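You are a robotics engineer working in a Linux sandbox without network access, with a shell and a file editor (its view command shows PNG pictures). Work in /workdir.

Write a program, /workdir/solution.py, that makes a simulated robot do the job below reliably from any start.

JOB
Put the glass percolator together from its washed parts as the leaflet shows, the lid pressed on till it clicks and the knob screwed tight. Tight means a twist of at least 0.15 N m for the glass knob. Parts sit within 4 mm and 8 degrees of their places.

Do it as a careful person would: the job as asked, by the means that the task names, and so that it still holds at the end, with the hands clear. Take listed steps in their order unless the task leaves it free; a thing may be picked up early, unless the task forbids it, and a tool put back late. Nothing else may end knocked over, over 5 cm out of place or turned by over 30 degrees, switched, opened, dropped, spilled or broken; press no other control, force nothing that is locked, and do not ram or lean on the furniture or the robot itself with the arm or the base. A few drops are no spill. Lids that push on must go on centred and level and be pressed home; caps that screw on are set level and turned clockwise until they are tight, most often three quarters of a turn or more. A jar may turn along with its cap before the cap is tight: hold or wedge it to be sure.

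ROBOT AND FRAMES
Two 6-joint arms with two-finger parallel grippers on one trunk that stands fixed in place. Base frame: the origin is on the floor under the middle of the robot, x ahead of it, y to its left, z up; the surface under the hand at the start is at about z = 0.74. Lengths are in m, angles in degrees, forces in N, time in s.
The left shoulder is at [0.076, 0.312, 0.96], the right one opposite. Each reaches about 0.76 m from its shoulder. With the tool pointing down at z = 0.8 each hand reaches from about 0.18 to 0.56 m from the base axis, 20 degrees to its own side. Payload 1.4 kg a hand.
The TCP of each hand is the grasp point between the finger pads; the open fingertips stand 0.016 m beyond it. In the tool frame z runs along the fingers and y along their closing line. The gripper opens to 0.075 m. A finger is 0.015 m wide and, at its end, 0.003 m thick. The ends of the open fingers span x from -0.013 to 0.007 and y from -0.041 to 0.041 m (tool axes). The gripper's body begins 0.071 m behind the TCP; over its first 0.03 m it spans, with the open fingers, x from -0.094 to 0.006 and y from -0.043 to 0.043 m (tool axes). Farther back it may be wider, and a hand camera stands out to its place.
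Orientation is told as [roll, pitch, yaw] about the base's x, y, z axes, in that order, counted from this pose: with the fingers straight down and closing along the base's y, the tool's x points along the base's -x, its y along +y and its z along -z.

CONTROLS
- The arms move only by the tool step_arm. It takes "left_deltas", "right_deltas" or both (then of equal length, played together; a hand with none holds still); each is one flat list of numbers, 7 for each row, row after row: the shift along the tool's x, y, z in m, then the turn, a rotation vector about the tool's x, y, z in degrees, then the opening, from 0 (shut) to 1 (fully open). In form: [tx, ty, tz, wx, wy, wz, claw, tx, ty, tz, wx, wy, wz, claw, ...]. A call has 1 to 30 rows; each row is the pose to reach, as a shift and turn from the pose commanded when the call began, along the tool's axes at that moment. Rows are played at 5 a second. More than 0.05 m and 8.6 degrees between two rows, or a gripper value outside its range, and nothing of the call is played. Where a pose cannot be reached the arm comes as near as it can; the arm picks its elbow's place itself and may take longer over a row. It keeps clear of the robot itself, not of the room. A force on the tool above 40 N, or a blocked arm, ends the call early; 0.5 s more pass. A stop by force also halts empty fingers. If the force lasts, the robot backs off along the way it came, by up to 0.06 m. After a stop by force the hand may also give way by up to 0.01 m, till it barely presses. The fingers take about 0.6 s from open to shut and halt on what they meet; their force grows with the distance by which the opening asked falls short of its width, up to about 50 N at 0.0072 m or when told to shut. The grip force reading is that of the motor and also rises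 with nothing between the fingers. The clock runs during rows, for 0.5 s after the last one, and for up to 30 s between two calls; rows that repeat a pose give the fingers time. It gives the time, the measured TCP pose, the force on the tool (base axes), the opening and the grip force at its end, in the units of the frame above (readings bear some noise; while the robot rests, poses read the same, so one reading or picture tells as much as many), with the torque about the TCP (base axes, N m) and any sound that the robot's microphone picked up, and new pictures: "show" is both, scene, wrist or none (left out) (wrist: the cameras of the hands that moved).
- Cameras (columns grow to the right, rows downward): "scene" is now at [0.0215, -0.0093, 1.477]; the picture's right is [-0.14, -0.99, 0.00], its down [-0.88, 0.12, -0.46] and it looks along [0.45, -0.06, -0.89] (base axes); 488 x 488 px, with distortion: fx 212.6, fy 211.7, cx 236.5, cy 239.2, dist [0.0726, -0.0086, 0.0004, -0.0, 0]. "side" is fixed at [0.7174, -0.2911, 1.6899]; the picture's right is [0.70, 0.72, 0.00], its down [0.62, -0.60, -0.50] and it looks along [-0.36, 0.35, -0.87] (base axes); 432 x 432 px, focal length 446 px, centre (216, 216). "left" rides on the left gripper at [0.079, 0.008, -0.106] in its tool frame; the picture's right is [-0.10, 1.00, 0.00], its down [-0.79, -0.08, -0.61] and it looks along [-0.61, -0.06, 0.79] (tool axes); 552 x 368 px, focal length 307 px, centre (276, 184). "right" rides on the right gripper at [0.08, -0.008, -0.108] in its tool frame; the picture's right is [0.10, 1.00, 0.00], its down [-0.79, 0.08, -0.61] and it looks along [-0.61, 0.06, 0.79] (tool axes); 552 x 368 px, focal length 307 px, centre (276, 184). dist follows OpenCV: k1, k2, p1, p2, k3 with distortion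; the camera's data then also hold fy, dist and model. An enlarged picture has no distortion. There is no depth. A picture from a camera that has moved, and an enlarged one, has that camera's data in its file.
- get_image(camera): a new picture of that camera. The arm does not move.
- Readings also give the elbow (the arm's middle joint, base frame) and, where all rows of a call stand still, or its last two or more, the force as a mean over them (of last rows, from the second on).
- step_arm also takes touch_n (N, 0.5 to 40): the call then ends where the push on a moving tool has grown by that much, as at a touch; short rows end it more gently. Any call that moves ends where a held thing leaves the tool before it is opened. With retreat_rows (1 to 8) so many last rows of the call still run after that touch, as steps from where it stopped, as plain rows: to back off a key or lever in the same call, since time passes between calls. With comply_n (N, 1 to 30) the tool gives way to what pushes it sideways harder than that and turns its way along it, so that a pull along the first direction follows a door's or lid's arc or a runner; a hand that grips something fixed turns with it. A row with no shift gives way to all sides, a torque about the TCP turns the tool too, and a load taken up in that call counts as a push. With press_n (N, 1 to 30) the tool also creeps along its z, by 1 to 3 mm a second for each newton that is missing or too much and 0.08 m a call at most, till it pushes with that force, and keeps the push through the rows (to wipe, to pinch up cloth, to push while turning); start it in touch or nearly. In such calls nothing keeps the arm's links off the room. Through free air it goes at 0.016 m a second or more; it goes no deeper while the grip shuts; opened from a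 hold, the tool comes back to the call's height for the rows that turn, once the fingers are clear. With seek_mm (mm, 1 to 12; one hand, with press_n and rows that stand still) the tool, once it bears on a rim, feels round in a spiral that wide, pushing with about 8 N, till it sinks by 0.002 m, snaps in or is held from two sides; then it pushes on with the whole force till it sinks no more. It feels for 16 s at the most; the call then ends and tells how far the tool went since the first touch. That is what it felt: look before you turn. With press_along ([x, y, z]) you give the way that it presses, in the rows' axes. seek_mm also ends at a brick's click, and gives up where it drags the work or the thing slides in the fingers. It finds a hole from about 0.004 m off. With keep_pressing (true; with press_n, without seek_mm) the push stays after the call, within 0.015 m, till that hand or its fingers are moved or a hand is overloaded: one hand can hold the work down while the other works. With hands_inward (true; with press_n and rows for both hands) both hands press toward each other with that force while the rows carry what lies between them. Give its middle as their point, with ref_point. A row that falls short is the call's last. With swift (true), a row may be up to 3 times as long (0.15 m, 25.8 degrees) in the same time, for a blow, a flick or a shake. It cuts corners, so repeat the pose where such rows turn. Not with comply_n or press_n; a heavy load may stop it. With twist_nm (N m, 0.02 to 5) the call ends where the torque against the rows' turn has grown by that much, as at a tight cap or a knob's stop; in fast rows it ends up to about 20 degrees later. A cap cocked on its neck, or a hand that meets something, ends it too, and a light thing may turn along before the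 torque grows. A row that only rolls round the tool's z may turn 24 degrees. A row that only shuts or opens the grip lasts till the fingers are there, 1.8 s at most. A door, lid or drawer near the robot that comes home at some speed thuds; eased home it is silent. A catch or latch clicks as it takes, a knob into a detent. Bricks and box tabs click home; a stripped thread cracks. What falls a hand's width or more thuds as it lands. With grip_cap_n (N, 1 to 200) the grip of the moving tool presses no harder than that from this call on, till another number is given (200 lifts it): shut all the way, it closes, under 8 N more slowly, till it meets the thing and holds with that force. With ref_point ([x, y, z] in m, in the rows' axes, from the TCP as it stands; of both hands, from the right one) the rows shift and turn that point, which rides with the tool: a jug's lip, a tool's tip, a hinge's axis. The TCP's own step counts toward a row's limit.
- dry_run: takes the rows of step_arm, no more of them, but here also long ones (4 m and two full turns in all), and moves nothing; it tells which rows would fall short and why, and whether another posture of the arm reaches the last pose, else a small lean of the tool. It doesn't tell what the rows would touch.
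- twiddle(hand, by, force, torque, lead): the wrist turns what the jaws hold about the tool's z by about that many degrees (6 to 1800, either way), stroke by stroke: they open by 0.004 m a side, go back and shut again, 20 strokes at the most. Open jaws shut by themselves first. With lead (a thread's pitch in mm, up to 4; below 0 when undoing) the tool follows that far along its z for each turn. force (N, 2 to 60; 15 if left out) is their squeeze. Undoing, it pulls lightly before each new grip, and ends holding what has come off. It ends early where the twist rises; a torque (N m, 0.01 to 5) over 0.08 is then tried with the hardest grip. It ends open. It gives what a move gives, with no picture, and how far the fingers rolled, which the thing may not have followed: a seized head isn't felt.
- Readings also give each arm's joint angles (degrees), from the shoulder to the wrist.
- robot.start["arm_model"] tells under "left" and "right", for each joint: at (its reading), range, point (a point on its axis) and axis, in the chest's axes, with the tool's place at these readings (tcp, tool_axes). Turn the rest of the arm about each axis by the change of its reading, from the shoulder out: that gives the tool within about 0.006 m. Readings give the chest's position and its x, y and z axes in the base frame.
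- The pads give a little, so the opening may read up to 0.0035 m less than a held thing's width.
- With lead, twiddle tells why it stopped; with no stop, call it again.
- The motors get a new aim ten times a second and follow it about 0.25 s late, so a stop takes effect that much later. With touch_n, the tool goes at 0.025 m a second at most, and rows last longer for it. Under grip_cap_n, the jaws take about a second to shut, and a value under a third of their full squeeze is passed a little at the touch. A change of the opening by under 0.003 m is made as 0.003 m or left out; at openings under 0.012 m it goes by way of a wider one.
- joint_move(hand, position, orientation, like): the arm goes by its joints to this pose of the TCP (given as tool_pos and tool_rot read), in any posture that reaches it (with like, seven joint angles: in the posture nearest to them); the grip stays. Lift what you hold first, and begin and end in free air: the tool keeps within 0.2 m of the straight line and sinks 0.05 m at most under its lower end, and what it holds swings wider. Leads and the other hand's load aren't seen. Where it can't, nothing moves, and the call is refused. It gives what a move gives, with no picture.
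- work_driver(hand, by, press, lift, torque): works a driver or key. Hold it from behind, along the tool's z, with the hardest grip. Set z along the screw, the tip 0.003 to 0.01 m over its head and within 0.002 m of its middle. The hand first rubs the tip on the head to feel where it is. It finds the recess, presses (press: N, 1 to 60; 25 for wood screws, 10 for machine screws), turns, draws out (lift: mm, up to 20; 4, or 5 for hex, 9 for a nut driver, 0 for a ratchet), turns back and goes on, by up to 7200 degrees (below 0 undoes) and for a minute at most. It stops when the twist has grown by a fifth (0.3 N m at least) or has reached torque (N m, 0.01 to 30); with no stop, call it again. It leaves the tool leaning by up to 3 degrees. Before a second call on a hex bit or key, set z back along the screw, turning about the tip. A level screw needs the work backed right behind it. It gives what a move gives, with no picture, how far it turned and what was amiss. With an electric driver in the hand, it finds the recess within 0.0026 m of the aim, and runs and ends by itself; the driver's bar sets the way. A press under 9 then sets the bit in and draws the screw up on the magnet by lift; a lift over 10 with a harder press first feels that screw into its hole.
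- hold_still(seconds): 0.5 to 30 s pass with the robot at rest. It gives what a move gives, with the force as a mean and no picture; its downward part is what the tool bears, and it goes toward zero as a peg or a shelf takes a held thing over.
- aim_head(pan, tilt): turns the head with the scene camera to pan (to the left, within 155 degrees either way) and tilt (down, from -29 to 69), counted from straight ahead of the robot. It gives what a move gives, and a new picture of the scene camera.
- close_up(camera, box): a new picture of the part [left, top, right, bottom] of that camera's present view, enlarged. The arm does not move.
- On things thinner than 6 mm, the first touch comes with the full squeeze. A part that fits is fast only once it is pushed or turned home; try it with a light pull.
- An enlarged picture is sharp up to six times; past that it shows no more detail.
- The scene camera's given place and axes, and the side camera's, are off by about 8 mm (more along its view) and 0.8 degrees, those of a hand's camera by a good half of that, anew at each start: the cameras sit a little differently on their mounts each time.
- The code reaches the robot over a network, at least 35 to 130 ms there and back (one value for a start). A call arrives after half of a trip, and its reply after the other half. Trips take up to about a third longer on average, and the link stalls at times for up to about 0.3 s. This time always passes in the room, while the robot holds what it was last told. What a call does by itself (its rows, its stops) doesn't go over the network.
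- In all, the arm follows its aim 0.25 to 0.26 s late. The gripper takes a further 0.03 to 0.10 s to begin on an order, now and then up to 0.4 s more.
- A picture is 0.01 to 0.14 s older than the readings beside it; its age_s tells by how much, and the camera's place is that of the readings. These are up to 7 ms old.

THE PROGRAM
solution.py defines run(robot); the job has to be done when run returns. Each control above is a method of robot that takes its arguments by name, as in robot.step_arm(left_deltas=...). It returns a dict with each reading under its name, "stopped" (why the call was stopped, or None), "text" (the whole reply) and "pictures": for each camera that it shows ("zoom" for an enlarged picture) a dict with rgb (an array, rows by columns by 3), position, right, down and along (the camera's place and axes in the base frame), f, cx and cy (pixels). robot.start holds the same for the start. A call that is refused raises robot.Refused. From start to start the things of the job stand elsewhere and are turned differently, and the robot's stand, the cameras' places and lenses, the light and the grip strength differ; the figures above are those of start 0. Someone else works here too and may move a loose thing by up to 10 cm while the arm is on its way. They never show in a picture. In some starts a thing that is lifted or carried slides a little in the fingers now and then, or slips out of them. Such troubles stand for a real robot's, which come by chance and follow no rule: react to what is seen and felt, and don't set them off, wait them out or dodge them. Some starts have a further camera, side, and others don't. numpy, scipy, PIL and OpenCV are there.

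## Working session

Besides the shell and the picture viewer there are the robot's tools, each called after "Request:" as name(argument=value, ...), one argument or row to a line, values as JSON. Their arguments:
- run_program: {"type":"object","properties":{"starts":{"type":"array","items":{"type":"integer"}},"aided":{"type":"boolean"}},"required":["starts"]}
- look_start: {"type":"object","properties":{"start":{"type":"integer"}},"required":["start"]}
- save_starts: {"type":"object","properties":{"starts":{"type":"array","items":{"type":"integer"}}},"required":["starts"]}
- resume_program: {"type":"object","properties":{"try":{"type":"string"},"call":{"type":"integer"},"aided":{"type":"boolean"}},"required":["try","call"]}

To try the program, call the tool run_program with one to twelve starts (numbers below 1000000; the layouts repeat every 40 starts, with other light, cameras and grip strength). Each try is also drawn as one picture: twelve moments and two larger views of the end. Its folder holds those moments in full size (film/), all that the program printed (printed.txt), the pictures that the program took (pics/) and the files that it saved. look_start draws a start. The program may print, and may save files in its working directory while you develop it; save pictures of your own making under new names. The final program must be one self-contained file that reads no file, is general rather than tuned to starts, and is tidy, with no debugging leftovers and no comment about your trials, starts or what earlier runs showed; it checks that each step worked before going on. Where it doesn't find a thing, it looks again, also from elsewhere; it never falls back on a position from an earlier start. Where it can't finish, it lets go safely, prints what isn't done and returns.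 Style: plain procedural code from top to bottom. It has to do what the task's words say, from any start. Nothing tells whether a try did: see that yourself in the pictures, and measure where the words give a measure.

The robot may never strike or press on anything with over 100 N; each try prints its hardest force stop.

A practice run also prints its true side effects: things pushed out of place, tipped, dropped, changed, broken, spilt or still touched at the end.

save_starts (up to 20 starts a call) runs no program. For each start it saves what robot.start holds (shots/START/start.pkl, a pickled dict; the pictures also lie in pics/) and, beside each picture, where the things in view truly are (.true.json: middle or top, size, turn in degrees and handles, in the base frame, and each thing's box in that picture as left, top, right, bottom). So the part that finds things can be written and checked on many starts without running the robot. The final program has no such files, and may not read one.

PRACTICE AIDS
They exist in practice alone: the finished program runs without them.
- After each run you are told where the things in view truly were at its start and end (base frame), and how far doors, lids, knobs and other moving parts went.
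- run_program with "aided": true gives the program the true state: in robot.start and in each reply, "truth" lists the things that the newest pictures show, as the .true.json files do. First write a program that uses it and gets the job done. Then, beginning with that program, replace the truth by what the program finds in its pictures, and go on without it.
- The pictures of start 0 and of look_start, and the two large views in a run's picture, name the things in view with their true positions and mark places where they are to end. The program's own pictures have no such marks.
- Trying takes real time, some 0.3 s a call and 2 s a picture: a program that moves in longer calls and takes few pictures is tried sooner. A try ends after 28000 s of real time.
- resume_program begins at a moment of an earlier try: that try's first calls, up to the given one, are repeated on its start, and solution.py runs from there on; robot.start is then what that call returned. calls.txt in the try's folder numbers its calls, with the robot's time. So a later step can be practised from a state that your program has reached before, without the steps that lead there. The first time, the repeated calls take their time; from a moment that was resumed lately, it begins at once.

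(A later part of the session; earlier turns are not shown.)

```bash
cd /workdir; ls -la src dev; wc -l src/*; cat src/a_head.py src/b_arm.py
```

```text
dev:
total 128
drwxr-xr-x  2 agent agent  4096 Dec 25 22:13 .
drwxr-xr-x 10 agent agent  4096 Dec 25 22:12 ..
-rw-r--r--  1 agent agent  1621 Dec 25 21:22 an1.py
-rwxr-xr-x  1 agent agent    68 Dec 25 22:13 b.sh
-rw-r--r--  1 agent agent   922 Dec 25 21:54 b2.py
-rw-r--r--  1 agent agent   819 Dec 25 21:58 b3.py
-rw-r--r--  1 agent agent  2353 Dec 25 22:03 b4.py
-rwxr-xr-x  1 agent agent   202 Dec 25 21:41 build.sh
-rw-r--r--  1 agent agent  2673 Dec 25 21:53 bundle.py
-rw-r--r--  1 agent agent  1930 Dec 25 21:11 explib.py
-rw-r--r--  1 agent agent  3288 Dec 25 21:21 explib2.py
-rw-r--r--  1 agent agent  1604 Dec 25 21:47 finger.py
-rw-r--r--  1 agent agent  3569 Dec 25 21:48 finger2.py
-rw-r--r--  1 agent agent   593 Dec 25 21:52 first.py
-rw-r--r--  1 agent agent  1356 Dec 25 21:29 geo.py
-rw-r--r--  1 agent agent  4754 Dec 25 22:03 kcal.py
-rw-r--r--  1 agent agent   560 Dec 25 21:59 kcal0.py
-rw-r--r--  1 agent agent  2121 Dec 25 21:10 kin.py
-rw-r--r--  1 agent agent   286 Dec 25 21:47 lib.py
-rw-r--r--  1 agent agent   398 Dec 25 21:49 look.py
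-rw-r--r--  1 agent agent  3233 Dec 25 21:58 models.py
-rw-r--r--  1 agent agent   656 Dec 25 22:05 o1.py
-rw-r--r--  1 agent agent   920 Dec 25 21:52 ov.py
-rw-r--r--  1 agent agent  1510 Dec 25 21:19 plot.py
-rw-r--r--  1 agent agent   837 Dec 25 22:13 pv.py
-rw-r--r--  1 agent agent   625 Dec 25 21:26 show.py
-rw-r--r--  1 agent agent  1001 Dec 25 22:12 t_mount.py
-rw-r--r--  1 agent agent   917 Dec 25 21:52 views.py
-rw-r--r--  1 agent agent 10310 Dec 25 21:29 vis.py

src:
total 104
drwxr-xr-x  2 agent agent  4096 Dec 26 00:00 .
drwxr-xr-x 10 agent agent  4096 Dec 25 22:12 ..
-rw-r--r--  1 agent agent  2739 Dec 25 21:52 a_head.py
-rw-r--r--  1 agent agent  8791 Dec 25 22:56 b_arm.py
-rw-r--r--  1 agent agent  7028 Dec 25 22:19 c_plan.py
-rw-r--r--  1 agent agent 17175 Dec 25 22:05 d_vision.py
-rw-r--r--  1 agent agent  4335 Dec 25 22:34 e_eye.py
-rw-r--r--  1 agent agent  5491 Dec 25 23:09 g_pick.py
-rw-r--r--  1 agent agent  7423 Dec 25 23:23 h_place.py
-rw-r--r--  1 agent agent  3717 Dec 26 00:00 i_knob.py
-rw-r--r--  1 agent agent  3022 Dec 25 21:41 x_collect.py
-rw-r--r--  1 agent agent  5103 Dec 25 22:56 x_dev.py
-rw-r--r--  1 agent agent  2973 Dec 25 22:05 x_survey.py
-rw-r--r--  1 agent agent   511 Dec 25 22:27 x_t.py
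-rw-r--r--  1 agent agent   848 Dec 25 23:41 y_t.py
   87 src/a_head.py
  175 src/b_arm.py
  126 src/c_plan.py
  307 src/d_vision.py
   82 src/e_eye.py
  116 src/g_pick.py
  164 src/h_place.py
   79 src/i_knob.py
   62 src/x_collect.py
  104 src/x_dev.py
   62 src/x_survey.py
   11 src/x_t.py
   15 src/y_t.py
 1390 total
"""Put the glass percolator together.

The head camera finds the parts. Each part is then picked and set in its place under the eye of the hand's
own camera, which fits edge models of the parts to its pictures. Lengths are in m and angles in degrees,
except in the edge models, which are written in mm. Poses are 4 x 4 frames in the base frame; a part's own
frame has its origin in the middle of its underside and z along its axis.
"""
import cv2
import numpy as np
from scipy.spatial import ConvexHull
from scipy.spatial.transform import Rotation

TABLE = 0.74
UP = np.array([0.0, 0.0, 1.0])
DOWN = np.diag([-1.0, 1.0, -1.0])
HANDS = ("left", "right")
FULL_GAP = 0.075

POT, STEM, SPRING, COLLAR = "percolator pot", "pump stem", "basket spring", "brass collar"
BASKET, FILTER, PLATE, LID = "coffee basket", "mesh filter", "spreader plate", "pot lid"
RING, KNOB = "sealing ring", "glass knob"
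ORDER = (STEM, SPRING, COLLAR, BASKET, FILTER, PLATE, LID, RING, KNOB)

# Outer radius and height of each part.
SIZE = {POT: (0.046, 0.133), STEM: (0.028, 0.142), SPRING: (0.007, 0.018), COLLAR: (0.010, 0.009),
        BASKET: (0.030, 0.036), FILTER: (0.0265, 0.020), PLATE: (0.030, 0.015), LID: (0.046, 0.032),
        RING: (0.020, 0.004), KNOB: (0.019, 0.028)}


class Trouble(Exception):
    """A step did not work out."""


# ---------------------------------------------------------------- geometry

def unit(v):
    return v / np.linalg.norm(v, axis=-1, keepdims=True)


def turn(vector):
    return Rotation.from_rotvec(vector).as_matrix()


def turn_of(rot):
    return Rotation.from_matrix(rot).as_rotvec()


def frame(rot, pos):
    out = np.zeros(np.broadcast_shapes(np.shape(rot)[:-2], np.shape(pos)[:-1]) + (4, 4))
    out[..., :3, :3], out[..., :3, 3], out[..., 3, 3] = rot, pos, 1
    return out


def upright(pos):
    return frame(np.eye(3), pos)


def shifted(pose, by):
    return frame(pose[..., :3, :3], pose[..., :3, 3] + by)


def carry(pose, points):
    return points @ np.swapaxes(pose[..., :3, :3], -1, -2) + (pose[:3, 3] if pose.ndim == 2 else pose[..., None, :3, 3])


def swing(a, b):
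    """The smallest rotation that takes direction a to direction b."""
    cross = np.cross(a, b)
    return turn(unit(cross + 1e-12) * np.arctan2(np.linalg.norm(cross), a @ b))


def angle_between(a, b):
    return np.degrees(np.arctan2(np.linalg.norm(np.cross(a, b)), a @ b))


def attitude(yaw, pitch, roll=0.0):
    angles = np.stack(np.broadcast_arrays(roll, pitch, yaw), -1)
    return Rotation.from_euler("xyz", angles, degrees=True).as_matrix() @ DOWN


def heading(v):
    return np.degrees(np.arctan2(v[..., 1], v[..., 0]))


def level(yaw):
    return np.array([np.cos(np.radians(yaw)), np.sin(np.radians(yaw)), 0.0])


# ---------------------------------------------------------------- the arms

JOINTS = [0, 1, 3, 4, 5, 6]
FRICTION = np.array([0.52, 1.6, 1.0, 1.3, 1.15, 0.92])
STIFFNESS = np.radians([80.0, 80, 80, 10, 10, 10])


def new_arm(robot, hand):
    """The state of one arm. q is what its motors read; error is how far its joints (degrees) and its base
    (degrees about x and y, mm) truly lie from what they read, and doubt is the covariance of that."""
    start = robot.start
    given = {key: np.array(value, float) for key, value in start["arm_model"][hand].items()}
    arm = {"robot": robot, "hand": hand, "at": given["at"][JOINTS], "limits": given["range"][JOINTS].T,
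           "axis": unit(given["axis"][JOINTS]), "point": given["point"][JOINTS],
           "tool": frame(Rotation.from_matrix(given["tool_axes"].T).as_matrix(), given["tcp"]),
           "chest": upright(start["chest position"]), "drift": np.eye(4), "error": np.zeros(11),
           "sag": np.zeros(6), "friction": FRICTION.copy(), "kick": np.array([FRICTION, FRICTION]),
           "gap": FULL_GAP, "held": None, "heard": ""}
    arm["base"] = carry(arm["chest"], arm["point"][0])
    note_reading(arm, start)
    arm["aim"] = arm["q"]
    return arm


def forward(arm, q):
    """For joint angles (any number of sets): the tool's pose, and each joint's axis and a point on it."""
    angles = np.radians(q - arm["at"])[..., None, None]
    pose = np.broadcast_to(arm["drift"] @ arm["chest"], np.shape(q)[:-1] + (4, 4))
    axes, points = [], []
    for j, (axis, point) in enumerate(zip(arm["axis"], arm["point"])):
        axes.append(pose[..., :3, :3] @ axis)
        points.append(pose[..., :3, :3] @ point + pose[..., :3, 3])
        k = np.cross(np.eye(3), axis)
        rot = np.eye(3) + np.sin(angles[..., j, :, :]) * k + (1 - np.cos(angles[..., j, :, :])) * (k @ k)
        pose = pose @ frame(rot, point - rot @ point)
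    return pose @ arm["tool"], np.stack(axes, -2), np.stack(points, -2)


def jacobian(axes, points, at):
    """Shift of the point (m) and turn (rad) for a degree of each joint."""
    return np.radians(np.swapaxes(np.concatenate([np.cross(axes, at[..., None, :] - points), axes], -1), -1, -2))


def inverse(arm, goal, seed=None, margin=3.0):
    """Joint angles for tool poses, and by how much (m) each is missed."""
    low, high = arm["limits"] + [[margin], [-margin]]
    low[2], high[2] = 14.0, 150.0
    if seed is None:
        seed = np.zeros(goal.shape[:-2] + (6,)) + [0, 45, 85, 30, 90, 0]
        seed[..., 0] = heading(goal[..., :3, 3] - arm["base"]) * arm["axis"][0, 2]
    q = np.clip(seed + np.zeros(goal.shape[:-2] + (6,)), low, high)
    weight = np.array([1, 1, 1, 0.3, 0.3, 0.3])
    for _ in range(30):
        pose, axes, points = forward(arm, q)
        spin = turn_of((goal[..., :3, :3] @ np.swapaxes(pose[..., :3, :3], -1, -2)).reshape(-1, 3, 3))
        error = np.concatenate([goal[..., :3, 3] - pose[..., :3, 3], spin.reshape(q.shape[:-1] + (3,))], -1) * weight
        if np.abs(error).max() < 1e-5:
            break
        jac = jacobian(axes, points, pose[..., :3, 3]) * weight[:, None]
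        back = np.swapaxes(jac, -1, -2)
        step = np.linalg.solve(back @ jac + 2e-8 * np.eye(6), back @ error[..., None])[..., 0]
        q = np.clip(q + step / np.maximum(1, np.abs(step).max(-1, keepdims=True) / 25), low, high)
    return q, np.linalg.norm(error, axis=-1)


def note_reading(arm, reply):
    hand = arm["hand"]
    q = np.array(reply[hand + "_joint angles"])[JOINTS]
    pose, axes, points = forward(arm, q)
    jac = jacobian(axes, points, pose[:3, 3])[:3]
    rounding = carry(arm["drift"], np.array(reply[hand + "_tool_pos"])) - pose[:3, 3]
    arm["q"] = q + jac.T @ np.linalg.solve(jac @ jac.T + 1e-6 * np.eye(3), rounding)
    arm["opening"], arm["force"] = reply[hand + "_finger_gap"], np.array(reply[hand + "_contact_force"])
    arm["reply"] = reply


def joints(arm):
    return arm["q"] + arm["error"][:6]


def tool_pose(arm):
    return forward(arm, joints(arm))[0]


def send(arm, aims, gap=None, **options):
    """Play motor aims, one to a row. Gives why the call was stopped, or None."""
    arm["gap"] = arm["gap"] if gap is None else gap
    aims = np.clip(aims, arm["limits"][0] + 0.3, arm["limits"][1] - 0.3)
    poses = [forward(arm, arm["aim"])[0]]
    for pose in forward(arm, aims)[0]:
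        shift, spin = pose[:3, 3] - poses[-1][:3, 3], turn_of(pose[:3, :3] @ poses[-1][:3, :3].T)
        count = int(max(np.linalg.norm(shift) / 0.045, np.degrees(np.linalg.norm(spin)) / 8)) + 1
        poses += [frame(turn(-spin * k / count) @ pose[:3, :3], pose[:3, 3] - shift * k / count) for k in range(count)][::-1]
    arm["aim"] = aims[-1]
    for first in range(0, len(poses) - 1, 30):
        steps = np.linalg.inv(poses[first]) @ np.array(poses[first + 1:first + 31])
        claw = np.full(len(steps), min(arm["gap"] / FULL_GAP, 1.0))
        rows = np.c_[steps[:, :3, 3], np.degrees(turn_of(steps[:, :3, :3])), claw]
        reply = arm["robot"].step_arm(**{arm["hand"] + "_deltas": rows.ravel().tolist()}, **options)
        arm["heard"] += " " + (reply.get("heard") or "")
        for each in (arm, arm["other"]):
            note_reading(each, reply)
        if reply["stopped"] or "out of reach" in reply["text"]:
            for each in (arm, arm["other"]) if reply["stopped"] else (arm,):
                each["aim"] = each["q"]
            return reply["stopped"] or "out of reach"
    return None


def glide(arm, path, gap=None, pace=1.0, **options):
    """Go through these joint angles. Each motor is aimed ahead by as much as its friction holds it back."""
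    path = np.vstack([joints(arm), path]) - arm["error"][:6]
    fine = np.vstack([np.linspace(a, b, 12, endpoint=False) for a, b in zip(path, path[1:])] + [path[-1]])
    poses = forward(arm, fine)[0]
    spin = np.degrees(np.linalg.norm(turn_of(poses[1:, :3, :3] @ np.swapaxes(poses[:-1, :3, :3], 1, 2)), axis=1))
    shift = np.linalg.norm(np.diff(poses[:, :3, 3], axis=0), axis=1)
    length = np.r_[0, np.cumsum(np.max([shift / 0.022, spin / 4.0, np.abs(np.diff(fine, axis=0)).max(1) / 5], 0) + 1e-9)]
    share = np.linspace(0, 1, int(length[-1] / pace) + 3)
    share -= 0.08 * np.sin(2 * np.pi * share) - 0.12 * share * (1 - share)
    rows = np.array([np.interp(share * length[-1], length, column) for column in fine.T]).T
    way, aims = np.zeros(6), []
    for before, row in zip(rows, rows[1:]):
        way = np.clip(way + (row - before) / 0.25, -1, 1)
        aims.append(row + arm["sag"] + way * arm["friction"])
    why = send(arm, aims + [aims[-1]] * 2 + [rows[-1] + arm["sag"]], gap, **options)
    if not why:
        moved = np.abs(rows[-1] - rows[max(0, len(rows) - 4)]) > 0.8
        short = np.clip(rows[-1] - arm["q"], -0.6, 0.6) * moved
        arm["sag"] += 0.2 * short
        arm["friction"] = np.clip(arm["friction"] + 0.2 * short * way, 0.5 * FRICTION, 2 * FRICTION)
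    return why


def set_gap(arm, gap, **options):
    return send(arm, [arm["q"] + arm["sag"]] * 3, gap, **options)



def way_to(arm, point, goal, used):
    """By how much these three joints have to turn to bring a point that rides with the tool to the goal."""
    step = np.zeros(6)
    for _ in range(2):
        pose, axes, points = forward(arm, joints(arm) + step)
        at = carry(pose, point)
        step[used] += np.linalg.solve(jacobian(axes, points, at)[:3, used], goal - at)
    return step


def creep(arm, step, tolerance):
    """Turn the joints by small angles, with short kicks against their friction, till each is within its tolerance."""
    goal = arm["q"] + step
    for _ in range(10):
        before, want = arm["q"], np.abs(goal - arm["q"])
        way = np.sign(goal - before) * (want > tolerance)
        if not way.any():
            break
        side = (way > 0).astype(int), np.arange(6)
        rest = before + arm["sag"]
        send(arm, [rest + way * (arm["kick"][side] + 1.2 * want)] * 2 + [rest + way * want])
        short = np.abs(way) * want - (arm["q"] - before) * way
        arm["kick"][side] += np.clip(0.5 * short + 0.06 * FRICTION * (short > 0.75 * want), -0.15, 0.25)
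        arm["kick"] = np.clip(arm["kick"], 0.4 * FRICTION, 2.2 * FRICTION)


def strain(arm, q, point, force, torque=(0, 0, 0)):
    """How far the motors have to be aimed beyond q for the tool to exert this force and torque at a point of its own."""
    pose, axes, points = forward(arm, q)
    return np.r_[force, torque] @ np.degrees(jacobian(axes, points, carry(pose, point))) / STIFFNESS


def press(arm, point, force):
    """Push straight down with a point of the tool."""
    aim = arm["q"] + arm["sag"] + strain(arm, joints(arm), point, -force * UP)
    return send(arm, list(np.linspace(arm["aim"], aim, 4)[1:]) + [aim] * 2)
```

```bash
cd /workdir; cat src/c_plan.py src/d_vision.py
```

```text
# ---------------------------------------------------------------- keeping clear

# Balls (x, y, z, radius in mm, tool frame) that fill one finger, y counted from its pad, and the hand.
FINGER_BALLS = np.array([[-10, 2, 12, 4], [-3, 2, 12, 4], [3, 2, 12, 4], [0, 4, 0, 7], [-10, 4, 0, 7], [-19, 4, 0, 7],
                         [-3, 7, -18, 10], [-18, 7, -18, 10], [-33, 7, -18, 10], [-8, 11, -42, 14], [-32, 11, -42, 14],
                         [-56, 11, -42, 14], [-82, 12, -55, 13]]) / 1000
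HAND_BALLS = np.array([[x, y, -82, 25] for x in (-73, -44, -15) for y in (-25, 25)]
                      + [[-44, 0, -120, 35], [-44, 0, -160, 35], [10, 0, -110, 12], [45, 0, -110, 12], [80, 0, -112, 24]]) / 1000
PLATFORM = np.array([[-0.2, -0.47, 0.80], [0.155, 0.47, 0.895]])


def body_balls(arm, q, gap, held=None):
    """Centres and radii of the balls that fill the hand, what it holds, and the arm from the elbow on."""
    pose, _, points = forward(arm, q)
    finger = FINGER_BALLS + [0, gap / 2, 0, 0]
    own = np.vstack([finger, finger * [1, -1, 1, 1], HAND_BALLS] + ([] if held is None else [held]))
    wrist, elbow, bend = carry(pose, np.array([[-0.044, 0, -0.165]]))[..., 0, :], points[..., 2, :], points[..., 3, :]
    links = [wrist + (points[..., 4, :] - wrist) * share for share in (0, 0.9, 1.8)]
    links += [bend + (elbow - bend) * share for share in (0, 0.25, 0.5, 0.75)]
    return np.concatenate([carry(pose, own[:, :3]), np.stack(links, -2)], -2), np.r_[own[:, 3], np.full(len(links), 0.04)]


def part_balls(name, pose):
    """Balls that fill a part at this pose."""
    radius, height = SIZE[name]
    size = min(height / 2, radius, 0.008)
    rim = [[*(level(a)[:2] * (radius - size)), size, size] for a in range(0, 360, 30)]
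    balls = np.array(rim + [[0, 0, z, size] for z in np.arange(size, height, 0.015)])
    return np.c_[carry(pose, balls[:, :3]), balls[:, 3]]


def posts(world, skip=()):
    """What stands on the table, as upright cylinders: x, y, radius and the height of the top."""
    out = [[0.0, 0.0, 0.05, 1.6]]
    for name, pose in world["parts"].items():
        radius, height = SIZE[name][0], world["pot top"] if name == POT else SIZE[name][1]
        if name in skip:
            continue
        if name == STEM and pose[2, 2] > 0.9:
            out += [[*pose[:2, 3], 0.008, pose[2, 3] + height], [*pose[:2, 3], radius, pose[2, 3] + 0.015]]
        else:
            ends = carry(pose, np.outer(np.linspace(0, height, 5), UP))
            out += [[x, y, radius, z + radius * np.hypot(*pose[:2, 2])] for x, y, z in ends[0 if pose[2, 2] < 0.9 else 4:]]
    if POT in world["parts"]:
        pot = world["parts"][POT]
        for reach, radius, top in ((0.06, 0.012, 0.122), (0.082, 0.014, 0.122), (-0.06, 0.014, 0.135)):
            out.append([*carry(pot, np.array([reach, 0, 0]))[:2], radius, TABLE + top])
    if "board" in world and RING not in skip:
        out += [[*carry(world["board"], np.array([x, 0, 0]))[:2], 0.04, TABLE + 0.016] for x in (-0.055, -0.02, 0.02, 0.055)]
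    return np.array(out)


def box_distance(points, low, high):
    beyond = np.maximum(low - points, points - high)
    return np.linalg.norm(np.maximum(beyond, 0), axis=-1) + np.minimum(beyond.max(-1), 0)


def clearance(world, arm, q, gap, held=None, skip=(), mind_other=False):
    """For each set of joint angles the least distance to the things on the table and to the robot itself."""
    centres, radii = body_balls(arm, q, gap, held)
    stand = np.vstack([posts(world, skip), [*arm["base"][:2], 0.05, 1.01]])
    aside = np.linalg.norm(centres[..., None, :2] - stand[:, :2], axis=-1) - stand[:, 2]
    above = centres[..., None, 2] - stand[:, 3]
    room = (np.hypot(np.maximum(aside, 0), np.maximum(above, 0)) + np.minimum(np.maximum(aside, above), 0)).min(-1)
    room = np.minimum(room, box_distance(centres, *PLATFORM))
    for pose, low, high in world["boxes"]:
        room = np.minimum(room, box_distance(carry(np.linalg.inv(pose), centres), low, high))
    # The table is no hindrance to the fingers and what they hold.
    rest = np.r_[np.zeros(2 * len(FINGER_BALLS)), np.ones(len(HAND_BALLS)), np.zeros(0 if held is None else len(held)), np.ones(7)]
    room = np.minimum(room, centres[..., 2] - TABLE + 0.04 * (1 - rest))
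    if mind_other:
        far, far_radii = body_balls(arm["other"], joints(arm["other"]), arm["other"]["gap"])
        far, far_radii = far[2 * len(FINGER_BALLS) - 1:], far_radii[2 * len(FINGER_BALLS) - 1:]
        room = np.minimum(room, (np.linalg.norm(centres[..., None, :] - far, axis=-1) - far_radii - 0.02).min(-1))
    return (room - radii).min(-1)


def load(arm):
    return None if arm["held"] is None else part_balls(arm["held"], arm["grasp"])


def raised(arm, q, heights, reaches):
    """Postures above this one: at each height, and drawn in to each reach."""
    pose = forward(arm, q)[0]
    out = pose[:3, 3] - arm["base"]
    goals = [frame(pose[:3, :3], np.r_[arm["base"][:2] + out[:2] * min(1, reach / np.hypot(*out[:2])), max(z, pose[2, 3])])
             for z in heights for reach in reaches]
    return inverse(arm, np.array(goals), q)[0]


def travel(world, arm, goal, gap=None, skip=()):
    """Move to these joint angles by the shortest of some ways that keeps clear of everything."""
    gap = arm["gap"] if gap is None else gap
    width = arm["opening"] if arm["held"] else max(gap, arm["opening"])
    start = joints(arm)
    heights, reaches = (0.82, 0.87, 0.92, 0.97, 1.02, 1.06), (0.8, 0.42, 0.3)
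    ups, downs = raised(arm, start, heights, reaches), raised(arm, goal, heights, reaches)
    ways = [[start, start, goal, goal]] + [[start, a, b, goal] for a, b in zip(ups, downs)]
    ways += [[start, a, goal, goal] for a in ups] + [[start, start, b, goal] for b in downs]
    ways = np.array(ways)
    samples = np.concatenate([np.linspace(ways[:, k], ways[:, k + 1], n) for k, n in enumerate((8, 24, 8))])
    tips = forward(arm, samples)[0][..., :3, 3]
    length = np.linalg.norm(np.diff(tips, axis=0), axis=-1).sum(0)
    best, best_cost = None, np.inf
    for k in np.argsort(length):
        if length[k] > best_cost:
            break
        room = clearance(world, arm, samples[:, k], width, load(arm), skip, True)
        ends = [room[i] + 0.25 * np.linalg.norm(tips[:, k] - tips[i, k], axis=1) for i in (0, -1)]
        lack = np.maximum(np.minimum(np.minimum(*ends), 0.035) - room, 0).max()
        if length[k] + 40 * lack < best_cost:
            best, best_cost, best_lack = ways[k], length[k] + 40 * lack, lack
    if best_lack > 0.025:
        raise Trouble("there is no clear way for the %s arm" % arm["hand"])
    return glide(arm, best[1:], gap)


def park(world, arm):
    """Fold the arm away to its own side, out of the head camera's view."""
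    side = 1 if arm["hand"] == "left" else -1
    goal = frame(attitude(75 * side, 0), np.r_[(arm["base"] + 0.2 * level(75 * side))[:2], 0.99])
    q = inverse(arm, goal)[0]
    if np.abs(q - joints(arm)).max() > 8:
        travel(world, arm, q)


# ---------------------------------------------------------------- edge models in pictures

def prepare(shot, camera=None):
    """A picture with its gradients. The camera's frame is the picture's own unless one is given."""
    rgb = shot["rgb"].astype(np.float32)
    red, green, blue = np.moveaxis(rgb, 2, 0)
    lab = cv2.GaussianBlur(np.dstack([rgb.mean(2), (red - blue) * 0.6, (red + blue - 2 * green) * 0.35]), (0, 0), 0.8)
    gx, gy = cv2.Sobel(lab, -1, 1, 0, scale=0.125), cv2.Sobel(lab, -1, 0, 1, scale=0.125)
    return {"rgb": shot["rgb"], "lab": lab, "gx": gx, "gy": gy, "free": np.ones(lab.shape[:2], bool),
            "grain": float(np.median(np.sqrt((gx[::3, ::3] ** 2 + gy[::3, ::3] ** 2).sum(2)))),
            "camera": camera_of(shot) if camera is None else camera,
            "f": shot["f"], "centre": np.array([shot["cx"], shot["cy"]]) - 0.5}


def camera_of(shot):
    return frame(Rotation.from_matrix(np.c_[shot["right"], shot["down"], shot["along"]]).as_matrix(), shot["position"])


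def project(pic, points):
    x = (points - pic["camera"][:3, 3]) @ pic["camera"][:3, :3]
    return pic["centre"] + pic["f"] * x[..., :2] / np.maximum(x[..., 2:], 1e-3), x[..., 2]


def ray(pic, uv):
    x = (np.asarray(uv, float) - pic["centre"]) / pic["f"]
    return np.concatenate([x, np.ones_like(x[..., :1])], -1) @ pic["camera"][:3, :3].T


def onto_plane(pic, uv, z):
    eye, way = pic["camera"][:3, 3], ray(pic, uv)
    return eye + way * (z - eye[2]) / np.minimum(way[..., 2:], -1e-3)


def edge_offsets(pic, uv, normal, reach):
    """For each point the offset along its normal to the best edge nearby, and that edge's strength (0 to 1)."""
    s = np.arange(-np.ceil(reach) - 1, np.ceil(reach) + 1.01, 0.5 if reach < 8 else 1.0)
    tangent = np.c_[-normal[:, 1], normal[:, 0]]
    across, sideways = 0, 0
    for shift in (-1.5, 0, 1.5):
        xy = ((uv + shift * tangent)[:, None] + s[:, None] * normal[:, None]).astype(np.float32)
        gx, gy = (cv2.remap(pic[k], xy, None, cv2.INTER_LINEAR) for k in ("gx", "gy"))
        across = across + (gx * normal[:, :1, None] + gy * normal[:, 1:, None]) / 3
        sideways = sideways + (gx * tangent[:, :1, None] + gy * tangent[:, 1:, None]) / 3
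    g = np.linalg.norm(across, axis=2)
    clean = np.maximum(g ** 2 - 6 * (sideways ** 2).sum(2), 0)
    strength = (clean / (g ** 2 + (1.5 * pic["grain"] + 0.8) ** 2))[:, 1:-1]
    peak = (g[:, 1:-1] >= g[:, :-2]) & (g[:, 1:-1] > g[:, 2:])
    merit = peak * strength * g[:, 1:-1] ** 0.3 * np.exp(-(s[1:-1] / reach) ** 2 * 1.5)
    k, i = merit.argmax(1), np.arange(len(uv))
    a, b, c = g[i, k], g[i, k + 1], g[i, k + 2]
    fine = np.clip(0.5 * (a - c) / np.minimum(a - 2 * b + c, -1e-6), -0.5, 0.5)
    return s[k + 1] + fine * (s[1] - s[0]), np.where(merit[i, k] > 0, strength[i, k], 0)


NEAR, FAR = 1, -1


def circle(r, z, half=0, bulge=0.0):
    """A round edge, or its near or far half. With a bulge it is the outline of a rounded edge of that radius
    round this circle: the outer outline, or below zero the inner one."""
    a = np.linspace(0, 2 * np.pi, 8 * int(4.5 + r / 5), endpoint=False)
    return np.column_stack(np.broadcast_arrays(r * np.cos(a), r * np.sin(a), z, -np.sin(a), np.cos(a), 0, bulge, half))


def flanks(r, low, high):
    """The two outlines of a cylinder."""
    z = np.linspace(low, high, 7 + 2 * int((high - low) / 8))[1:-1]
    return np.vstack([np.column_stack(np.broadcast_arrays(0, 0, z, 0, 0, 1, side, 0)) for side in (r, -r)])


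def wire(points, radius):
    """The two outlines of a bent wire."""
    along = unit(np.gradient(points, axis=0))
    return np.vstack([np.column_stack([points, along, np.full(len(points), side), np.zeros(len(points))])
                      for side in (radius, -radius)])


def coil(r, turns, heights, radius):
    t = np.linspace(turns[0], turns[-1], 180)
    return wire(np.c_[r * np.cos(2 * np.pi * t), r * np.sin(2 * np.pi * t), np.interp(t, turns, heights)], radius)


def model(profile, *edges):
    """Edges, and the profile (r, z, r, z, ...) of a solid of revolution just inside them that hides what is behind."""
    e = np.vstack(edges)
    return {"at": e[:, :3] / 1000, "along": e[:, 3:6], "bulge": e[:, 6] / 1000, "half": e[:, 7],
            "profile": np.reshape(profile, (-1, 2)) / 1000}


MODELS = {
    POT: model([45.6, 106, 45.6, 116], circle(44.61, 132), circle(41.89, 131.2), circle(45.83, 117.9, NEAR),
               circle(45.83, 104.6, NEAR), circle(44.11, 117.7, FAR), circle(44.11, 103.7, FAR), flanks(44.96, 8, 100)),
    STEM: model([0, 0.3, 27.5, 0.3, 27.5, 3.6, 7, 13, 3.6, 13, 3.6, 55.6, 7.2, 55.6, 7.2, 57, 3.6, 57, 3.6, 140.2, 2, 141.9, 0, 141.9],
                circle(27.9, 3.9, FAR), circle(27.9, 4.25, NEAR), flanks(3.88, 16, 54), flanks(3.88, 60, 139),
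                circle(3.88, 140.45), circle(2.19, 142.1), circle(7.52, 57.3)),
    SPRING: model([], coil(5.82, [0, 0.72, 5.3, 6.02], [0.8, 0.85, 17.35, 17.4], 0.63)),
    COLLAR: model([4.8, 0.3, 9.3, 0.3, 9.3, 8.6, 5.6, 8.6, 4.8, 0.3], circle(8.86, 8.11, FAR, 1.02), circle(8.86, 1.02, NEAR, 1.02),
                  flanks(9.88, 1, 8), circle(5.43, 9.1, NEAR), circle(4.58, 7.98, FAR), circle(9.9, 8.4, NEAR)),
    BASKET: model([5, 0.3, 29, 0.3, 29.5, 2, 29.5, 35.6, 28.2, 35.6, 28.2, 2, 5.9, 2, 5.9, 35.5, 5, 35.5, 5, 0.3],
                  circle(29.93, 35.9), circle(27.86, 35.9), circle(28.55, 1.38, NEAR, 1.38), flanks(29.93, 2, 34),
                  circle(6.18, 35.85), circle(4.52, 35.85), flanks(6.18, 10, 34)),
    FILTER: model([7.5, 0.3, 26, 0.3, 26, 1.2, 10, 1.2, 10, 18.6, 7.5, 18.6, 7.5, 0.3],
                  circle(26.4, 1.57, FAR), circle(26.4, 1.39, NEAR), circle(9.65, 18.6, FAR, 0.71), flanks(10.36, 3, 19),
                  circle(7.03, 19.72, NEAR), circle(7.1, 19.52, FAR), circle(10.36, 1.84, NEAR)),
    PLATE: model([5, 0.3, 29, 0.3, 29, 1.5, 8.4, 1.5, 8.4, 13.5, 7.5, 14.5, 5, 14.5, 5, 0.3],
                 circle(29.47, 1.83), circle(6.87, 13.5, FAR, 1.96), flanks(8.83, 3, 14), circle(4.55, 14.9),
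                 circle(8.17, 15, NEAR), circle(8.83, 1.83, NEAR)),
    LID: model([40, 0.3, 40, 7.3, 45.5, 7.3, 45.5, 9.6, 19, 17.9, 13.7, 17.9, 13.7, 31.5, 12.2, 31.5, 12.2, 15],
               circle(45.86, 9.87), circle(45.86, 7.02, NEAR), circle(14, 31.86), circle(11.85, 31.86),
               flanks(14, 20, 31), circle(14, 18.17, NEAR)),
    RING: model([16.1, 0.6, 19.4, 0.6, 19.4, 2.7, 16.1, 2.7, 16.1, 0.6], circle(19.05, 2.49, FAR, 0.85),
                circle(19.05, 0.85, NEAR, 0.85), circle(16.36, 2.54, NEAR, -0.8), circle(16.36, 0.8, FAR, -0.8)),
    KNOB: model([0, 0.3, 18.6, 0.3, 18.6, 17.4, 16.8, 22.7, 10, 27.6, 0, 27.6], circle(19.02, 17.62), circle(17.07, 22.98),
                circle(9.97, 28.03), circle(18.72, 0.3, NEAR, 0.3), flanks(19.02, 1, 17)),
}


def behind_solid(profile, points, eye):
    """Which points a solid of revolution hides from the eye (all in the solid's frame)."""
    way = unit(eye - points)
    rise = np.where(np.abs(way[:, 2:]) < 1e-4, 1e-4, way[:, 2:])
    r0, z0 = profile[:-1].T
    dr, dz = np.diff(profile, axis=0).T
    t0, dt = (z0 - points[:, 2:]) / rise, dz / rise
    ax, ay = points[:, :1] + way[:, :1] * t0, points[:, 1:2] + way[:, 1:2] * t0
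    bx, by = way[:, :1] * dt, way[:, 1:2] * dt
    a, b, c = bx * bx + by * by - dr * dr, ax * bx + ay * by - r0 * dr, ax * ax + ay * ay - r0 * r0
    root = b * b - a * c
    out = np.zeros(len(points), bool)
    for sign in (-1, 1):
        s = (-b + sign * np.sqrt(np.maximum(root, 0))) / np.where(a == 0, 1e-18, a)
        out |= ((root > 1e-9 * b * b) & (s >= 0) & (s <= 1) & (t0 + s * dt > 0.0005)).any(1)
    return out


def behind_hull(planes, points, eye, margin=0.0004):
    """Which points a convex body, given by its planes, hides from the eye."""
    here, there = points @ planes[:, :3].T + planes[:, 3] - margin, planes[:, :3] @ eye + planes[:, 3] - margin
    cut = here / np.where(here == there, 1e-12, here - there)
    enter = np.where(here > 0, np.where(there > 0, np.inf, cut), 0).max(1)
    return enter < np.where((there > 0) & (here <= 0), cut, 1).min(1)


def outline(m, pose, pic):
    """The model's edge points in the base frame, their pixels, their normals there, and which can be seen."""
    camera = pic["camera"][:3, 3]
    eye = (camera - pose[:3, 3]) @ pose[:3, :3]
    t, bulge = m["along"], m["bulge"][:, None]
    v = eye - m["at"]
    v = v - t * (v * t).sum(1, keepdims=True)
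    lean = np.minimum(np.abs(bulge) / np.linalg.norm(v, axis=1, keepdims=True), 1)
    local = m["at"] + bulge * np.sqrt(1 - lean ** 2) * np.cross(t, unit(v)) + np.abs(bulge) * lean * unit(v)
    points = carry(pose, local)
    uv, depth = project(pic, points)
    d = unit(project(pic, points + 1e-5 * t @ pose[:3, :3].T)[0] - uv + 1e-12)
    seen = (depth > 0.02) & (m["half"] * ((eye - m["at"]) * m["at"])[:, :2].sum(1) >= 0)
    seen &= ~behind_solid(m["profile"], local, eye)
    if not len(m["profile"]):
        # A bare wire: its nearer runs hide the farther ones.
        spine, near = project(pic, carry(pose, m["at"][:len(uv) // 2]))
        width = 1.25 * m["bulge"][0] * pic["f"] / near
        seen &= ~((((uv[:, None] - spine) ** 2).sum(2) < width ** 2) & (near < depth[:, None] - 0.0008)).any(1)
    return points, uv, np.c_[d[:, 1], -d[:, 0]], seen


def in_view(pic, points, uv):
    """Which points lie in the picture and behind nothing that is known to be in the way."""
    camera = pic["camera"][:3, 3]
    seen = (uv > 2).all(1) & (uv < np.array(pic["free"].shape[::-1]) - 3).all(1)
    for planes in pic.get("hulls", ()):
        seen &= ~behind_hull(planes, points, camera)
    for profile, pose in pic.get("solids", ()):
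        back = np.linalg.inv(pose)
        seen &= ~behind_solid(profile, carry(back, points), carry(back, camera))
    return seen


def fit(m, pose, pics, slack=(0.02, 0.02, 0.02, 6, 6, 0.01), prior=None, reaches=(6, 5, 4, 3, 2.5, 2, 2)):
    """Pull the model's pose onto the edges in the pictures. Slack is how far it may stray from the prior
    along and about the base's axes. Gives the pose, the share of its edges that was found, and the covariance."""
    prior = pose if prior is None else prior
    stiff = np.diag(1 / np.square(np.r_[slack[:3], np.radians(slack[3:])]))
    score, info = 0.0, stiff
    for reach in reaches:
        rows, offsets, strengths, total = [], [], [], 0
        for pic in pics:
            points, uv, normal, seen = outline(m, pose, pic)
            total += seen.sum()
            seen &= in_view(pic, points, uv)
            if seen.sum() < 8:
                continue
            points, uv, normal = points[seen], uv[seen], normal[seen]
            offset, strength = edge_offsets(pic, uv, normal, reach)
            pull = np.c_[pic["f"] * normal, -((uv - pic["centre"]) * normal).sum(1)] @ pic["camera"][:3, :3].T
            pull /= project(pic, points)[1][:, None]
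            rows.append(np.c_[pull, np.cross(points - pose[:3, 3], pull)])
            offsets.append(offset)
            strengths.append(strength)
        if not rows:
            return pose, 0.0, np.linalg.inv(stiff)
        rows, offsets, strengths = np.vstack(rows), np.concatenate(offsets), np.concatenate(strengths)
        off = np.r_[pose[:3, 3] - prior[:3, 3], turn_of(pose[:3, :3] @ prior[:3, :3].T)]
        step = np.zeros(6)
        for width in np.geomspace(reach * 0.6, 0.45 + 0.1 * reach, 5):
            weight = 0.5 * strengths / (1 + ((offsets - rows @ step) / width) ** 2) ** 2
            info = rows.T @ (rows * weight[:, None]) + stiff
            step = np.linalg.solve(info, rows.T @ (weight * offsets) - stiff @ off)
        score = np.sum(strengths / (1 + (offsets - rows @ step) ** 4)) / max(len(rows), 0.3 * total)
        pose = frame(turn(step[3:]) @ pose[:3, :3], pose[:3, 3] + step[:3])
    return pose, score, np.linalg.inv(info)


def polish(m, found, pics, slack, prior):
    """Fit again from poses that look much alike, to get out of a fit to the wrong one of two close edges."""
    pivot = m["at"].mean(0)
    radius = np.linalg.norm(m["at"] - pivot, axis=1).mean()
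    for _ in range(3):
        pose = found[0]
        middle = carry(pose, pivot)
        sight = middle - pics[0]["camera"][:3, 3]
        pixel = np.linalg.norm(sight) / pics[0]["f"]
        across = unit(np.cross(sight, pose[:3, 2]))
        guesses = []
        for sign in (-1, 1):
            rot = turn(across * sign * min(4 * pixel / radius, np.radians(slack[3])))
            guesses += [frame(rot @ pose[:3, :3], middle + rot @ (pose[:3, 3] - middle)),
                        shifted(pose, sight * sign * 3 * pixel / radius), shifted(pose, pose[:3, 2] * sign * 5 * pixel)]
        best = max((fit(m, guess, pics, slack, prior, (4, 3, 2, 2)) for guess in guesses), key=lambda x: x[1])
        if best[1] < found[1] + 0.02:
            break
        found = best
    return found


def edge_field(pic, blur):
    """How strong the edges are, by doubled direction, as two channels."""
    if ("field", blur) not in pic:
        gx, gy = pic["gx"], pic["gy"]
        xx, yy, xy = ((a * b).sum(2) for a, b in ((gx, gx), (gy, gy), (gx, gy)))
        field = np.dstack([xx - yy, 2 * xy]) / (xx + yy + (2 * pic["grain"] + 1) ** 2)[..., None]
        pic["field", blur] = cv2.GaussianBlur(field * pic["free"][..., None], (0, 0), blur)
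    return pic["field", blur]


def slide(m, pose, pic, window, blur=1.6, count=3):
    """Slide the model's outline over the picture by up to so many pixels: the best shifts, with their scores."""
    _, uv, normal, seen = outline(m, pose, pic)
    seen &= (uv > -window).all(1) & (uv < np.array(pic["free"].shape[::-1]) + window).all(1)
    if seen.sum() < 8:
        return []
    uv, normal = np.rint(uv[seen]).astype(int), normal[seen]
    low, high = uv.min(0), uv.max(0)
    stamp = np.zeros((high[1] - low[1] + 1, high[0] - low[0] + 1, 2), np.float32)
    np.add.at(stamp, (uv[:, 1] - low[1], uv[:, 0] - low[0]), np.c_[normal[:, 0] ** 2 - normal[:, 1] ** 2, 2 * normal.prod(1)])
    shift = np.float32([[1, 0, window - low[0]], [0, 1, window - low[1]]])
    size = stamp.shape[1] + 2 * window, stamp.shape[0] + 2 * window
    area = cv2.warpAffine(edge_field(pic, blur), shift, size, flags=cv2.INTER_NEAREST)
    match = cv2.matchTemplate(area, stamp, cv2.TM_CCORR) / len(uv)
    v, u = np.nonzero(match >= cv2.dilate(match, np.ones((7, 7))))
    return [(match[v[k], u[k]], np.array([u[k], v[k]]) - window) for k in np.argsort(-match[v, u])[:count]]


def locate(m, pose, pic, aside=0.03, deep=0.02, tries=4, spins=(0,), tilt=6.0):
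    """Search across and along the line of sight round the expected pose, then fit the best finds."""
    eye = pic["camera"][:3, 3]
    middle = carry(pose, m["at"].mean(0))
    z = project(pic, middle)[1]
    size = np.ptp(m["at"], axis=0).max() * pic["f"] / z
    found = []
    for spin in spins:
        for dz in np.linspace(-deep, deep, 1 + 2 * int(deep / z * size / 7 + 0.6)) if deep / z * size > 2.8 else [0]:
            guess = frame(pose[:3, :3] @ turn(UP * np.radians(spin)), pose[:3, 3] + (middle - eye) * dz / z)
            for score, shift in slide(m, guess, pic, int(np.clip(aside * pic["f"] / z, 2, 250))):
                found.append((score, shifted(guess, pic["camera"][:3, :2] @ shift * (z + dz) / pic["f"])))
    found.sort(key=lambda x: -x[0])
    slack = (0.01, 0.01, 0.01, tilt, tilt, 0.01 if len(spins) == 1 else 20)
    best = max((fit(m, guess, [pic], slack) for _, guess in found[:tries]), key=lambda x: x[1], default=(pose, 0.0, None))
    if best[1] < 0.15:
        return best
    return polish(m, best, [pic], slack, frame(swing(best[0][:3, 2], pose[:3, 2]) @ best[0][:3, :3], best[0][:3, 3]))


# One finger's corners (x, distance from its pad, z in mm): its outline as its camera sees it, and its two bodies.
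FINGER_OUTLINE = np.array([[-45.5, 1.64, -29.1], [-9.2, -0.22, 13.06], [4.39, 0.18, 15.85], [4.39, 2.85, 15.04],
                           [4.64, 7.59, -12.16], [4.88, 24.15, -52.24]])
FINGER_WAIST = [[4.6, 0.5, -12.2], [4.6, 7.6, -12.2], [-31, 0.9, -12.2], [-31, 7.6, -12.2]]
FINGER_BODIES = (FINGER_WAIST + [[4.4, 0, 15.9], [4.4, 2.9, 15.1], [-10, 0, 14], [-10, 2.9, 14]],
                 FINGER_WAIST + [[5, 3, -64], [5, 25, -52], [6, 25, -64], [-73, 2.5, -64], [-73, 25, -64]])
RAILS = [[x, y, z] for x in (-94, 7) for y in (-62, 62) for z in (-62.5, -90)]


def both_fingers(corners, gap):
    return [(np.array(corners) + [0, gap * 500, 0]) * [1, side, 1] for side in (1, -1)]


def hand_picture(shot, tool, mount, gap):
    """A hand camera's picture, with the hand's own shape marked as being in the way."""
    pic = prepare(shot, tool @ mount)
    bodies = [carry(tool, np.array(c) / 1000) for c in [RAILS] + [f for b in FINGER_BODIES for f in both_fingers(b, gap)]]
    pic["hulls"] = [ConvexHull(corners).equations for corners in bodies]
    covered = np.zeros(pic["free"].shape, np.uint8)
    for corners in bodies:
        cv2.fillConvexPoly(covered, cv2.convexHull(np.rint(project(pic, corners)[0]).astype(np.int32)), 1)
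    pic["free"] = cv2.dilate(covered, np.ones((7, 7))) == 0
    return pic
```

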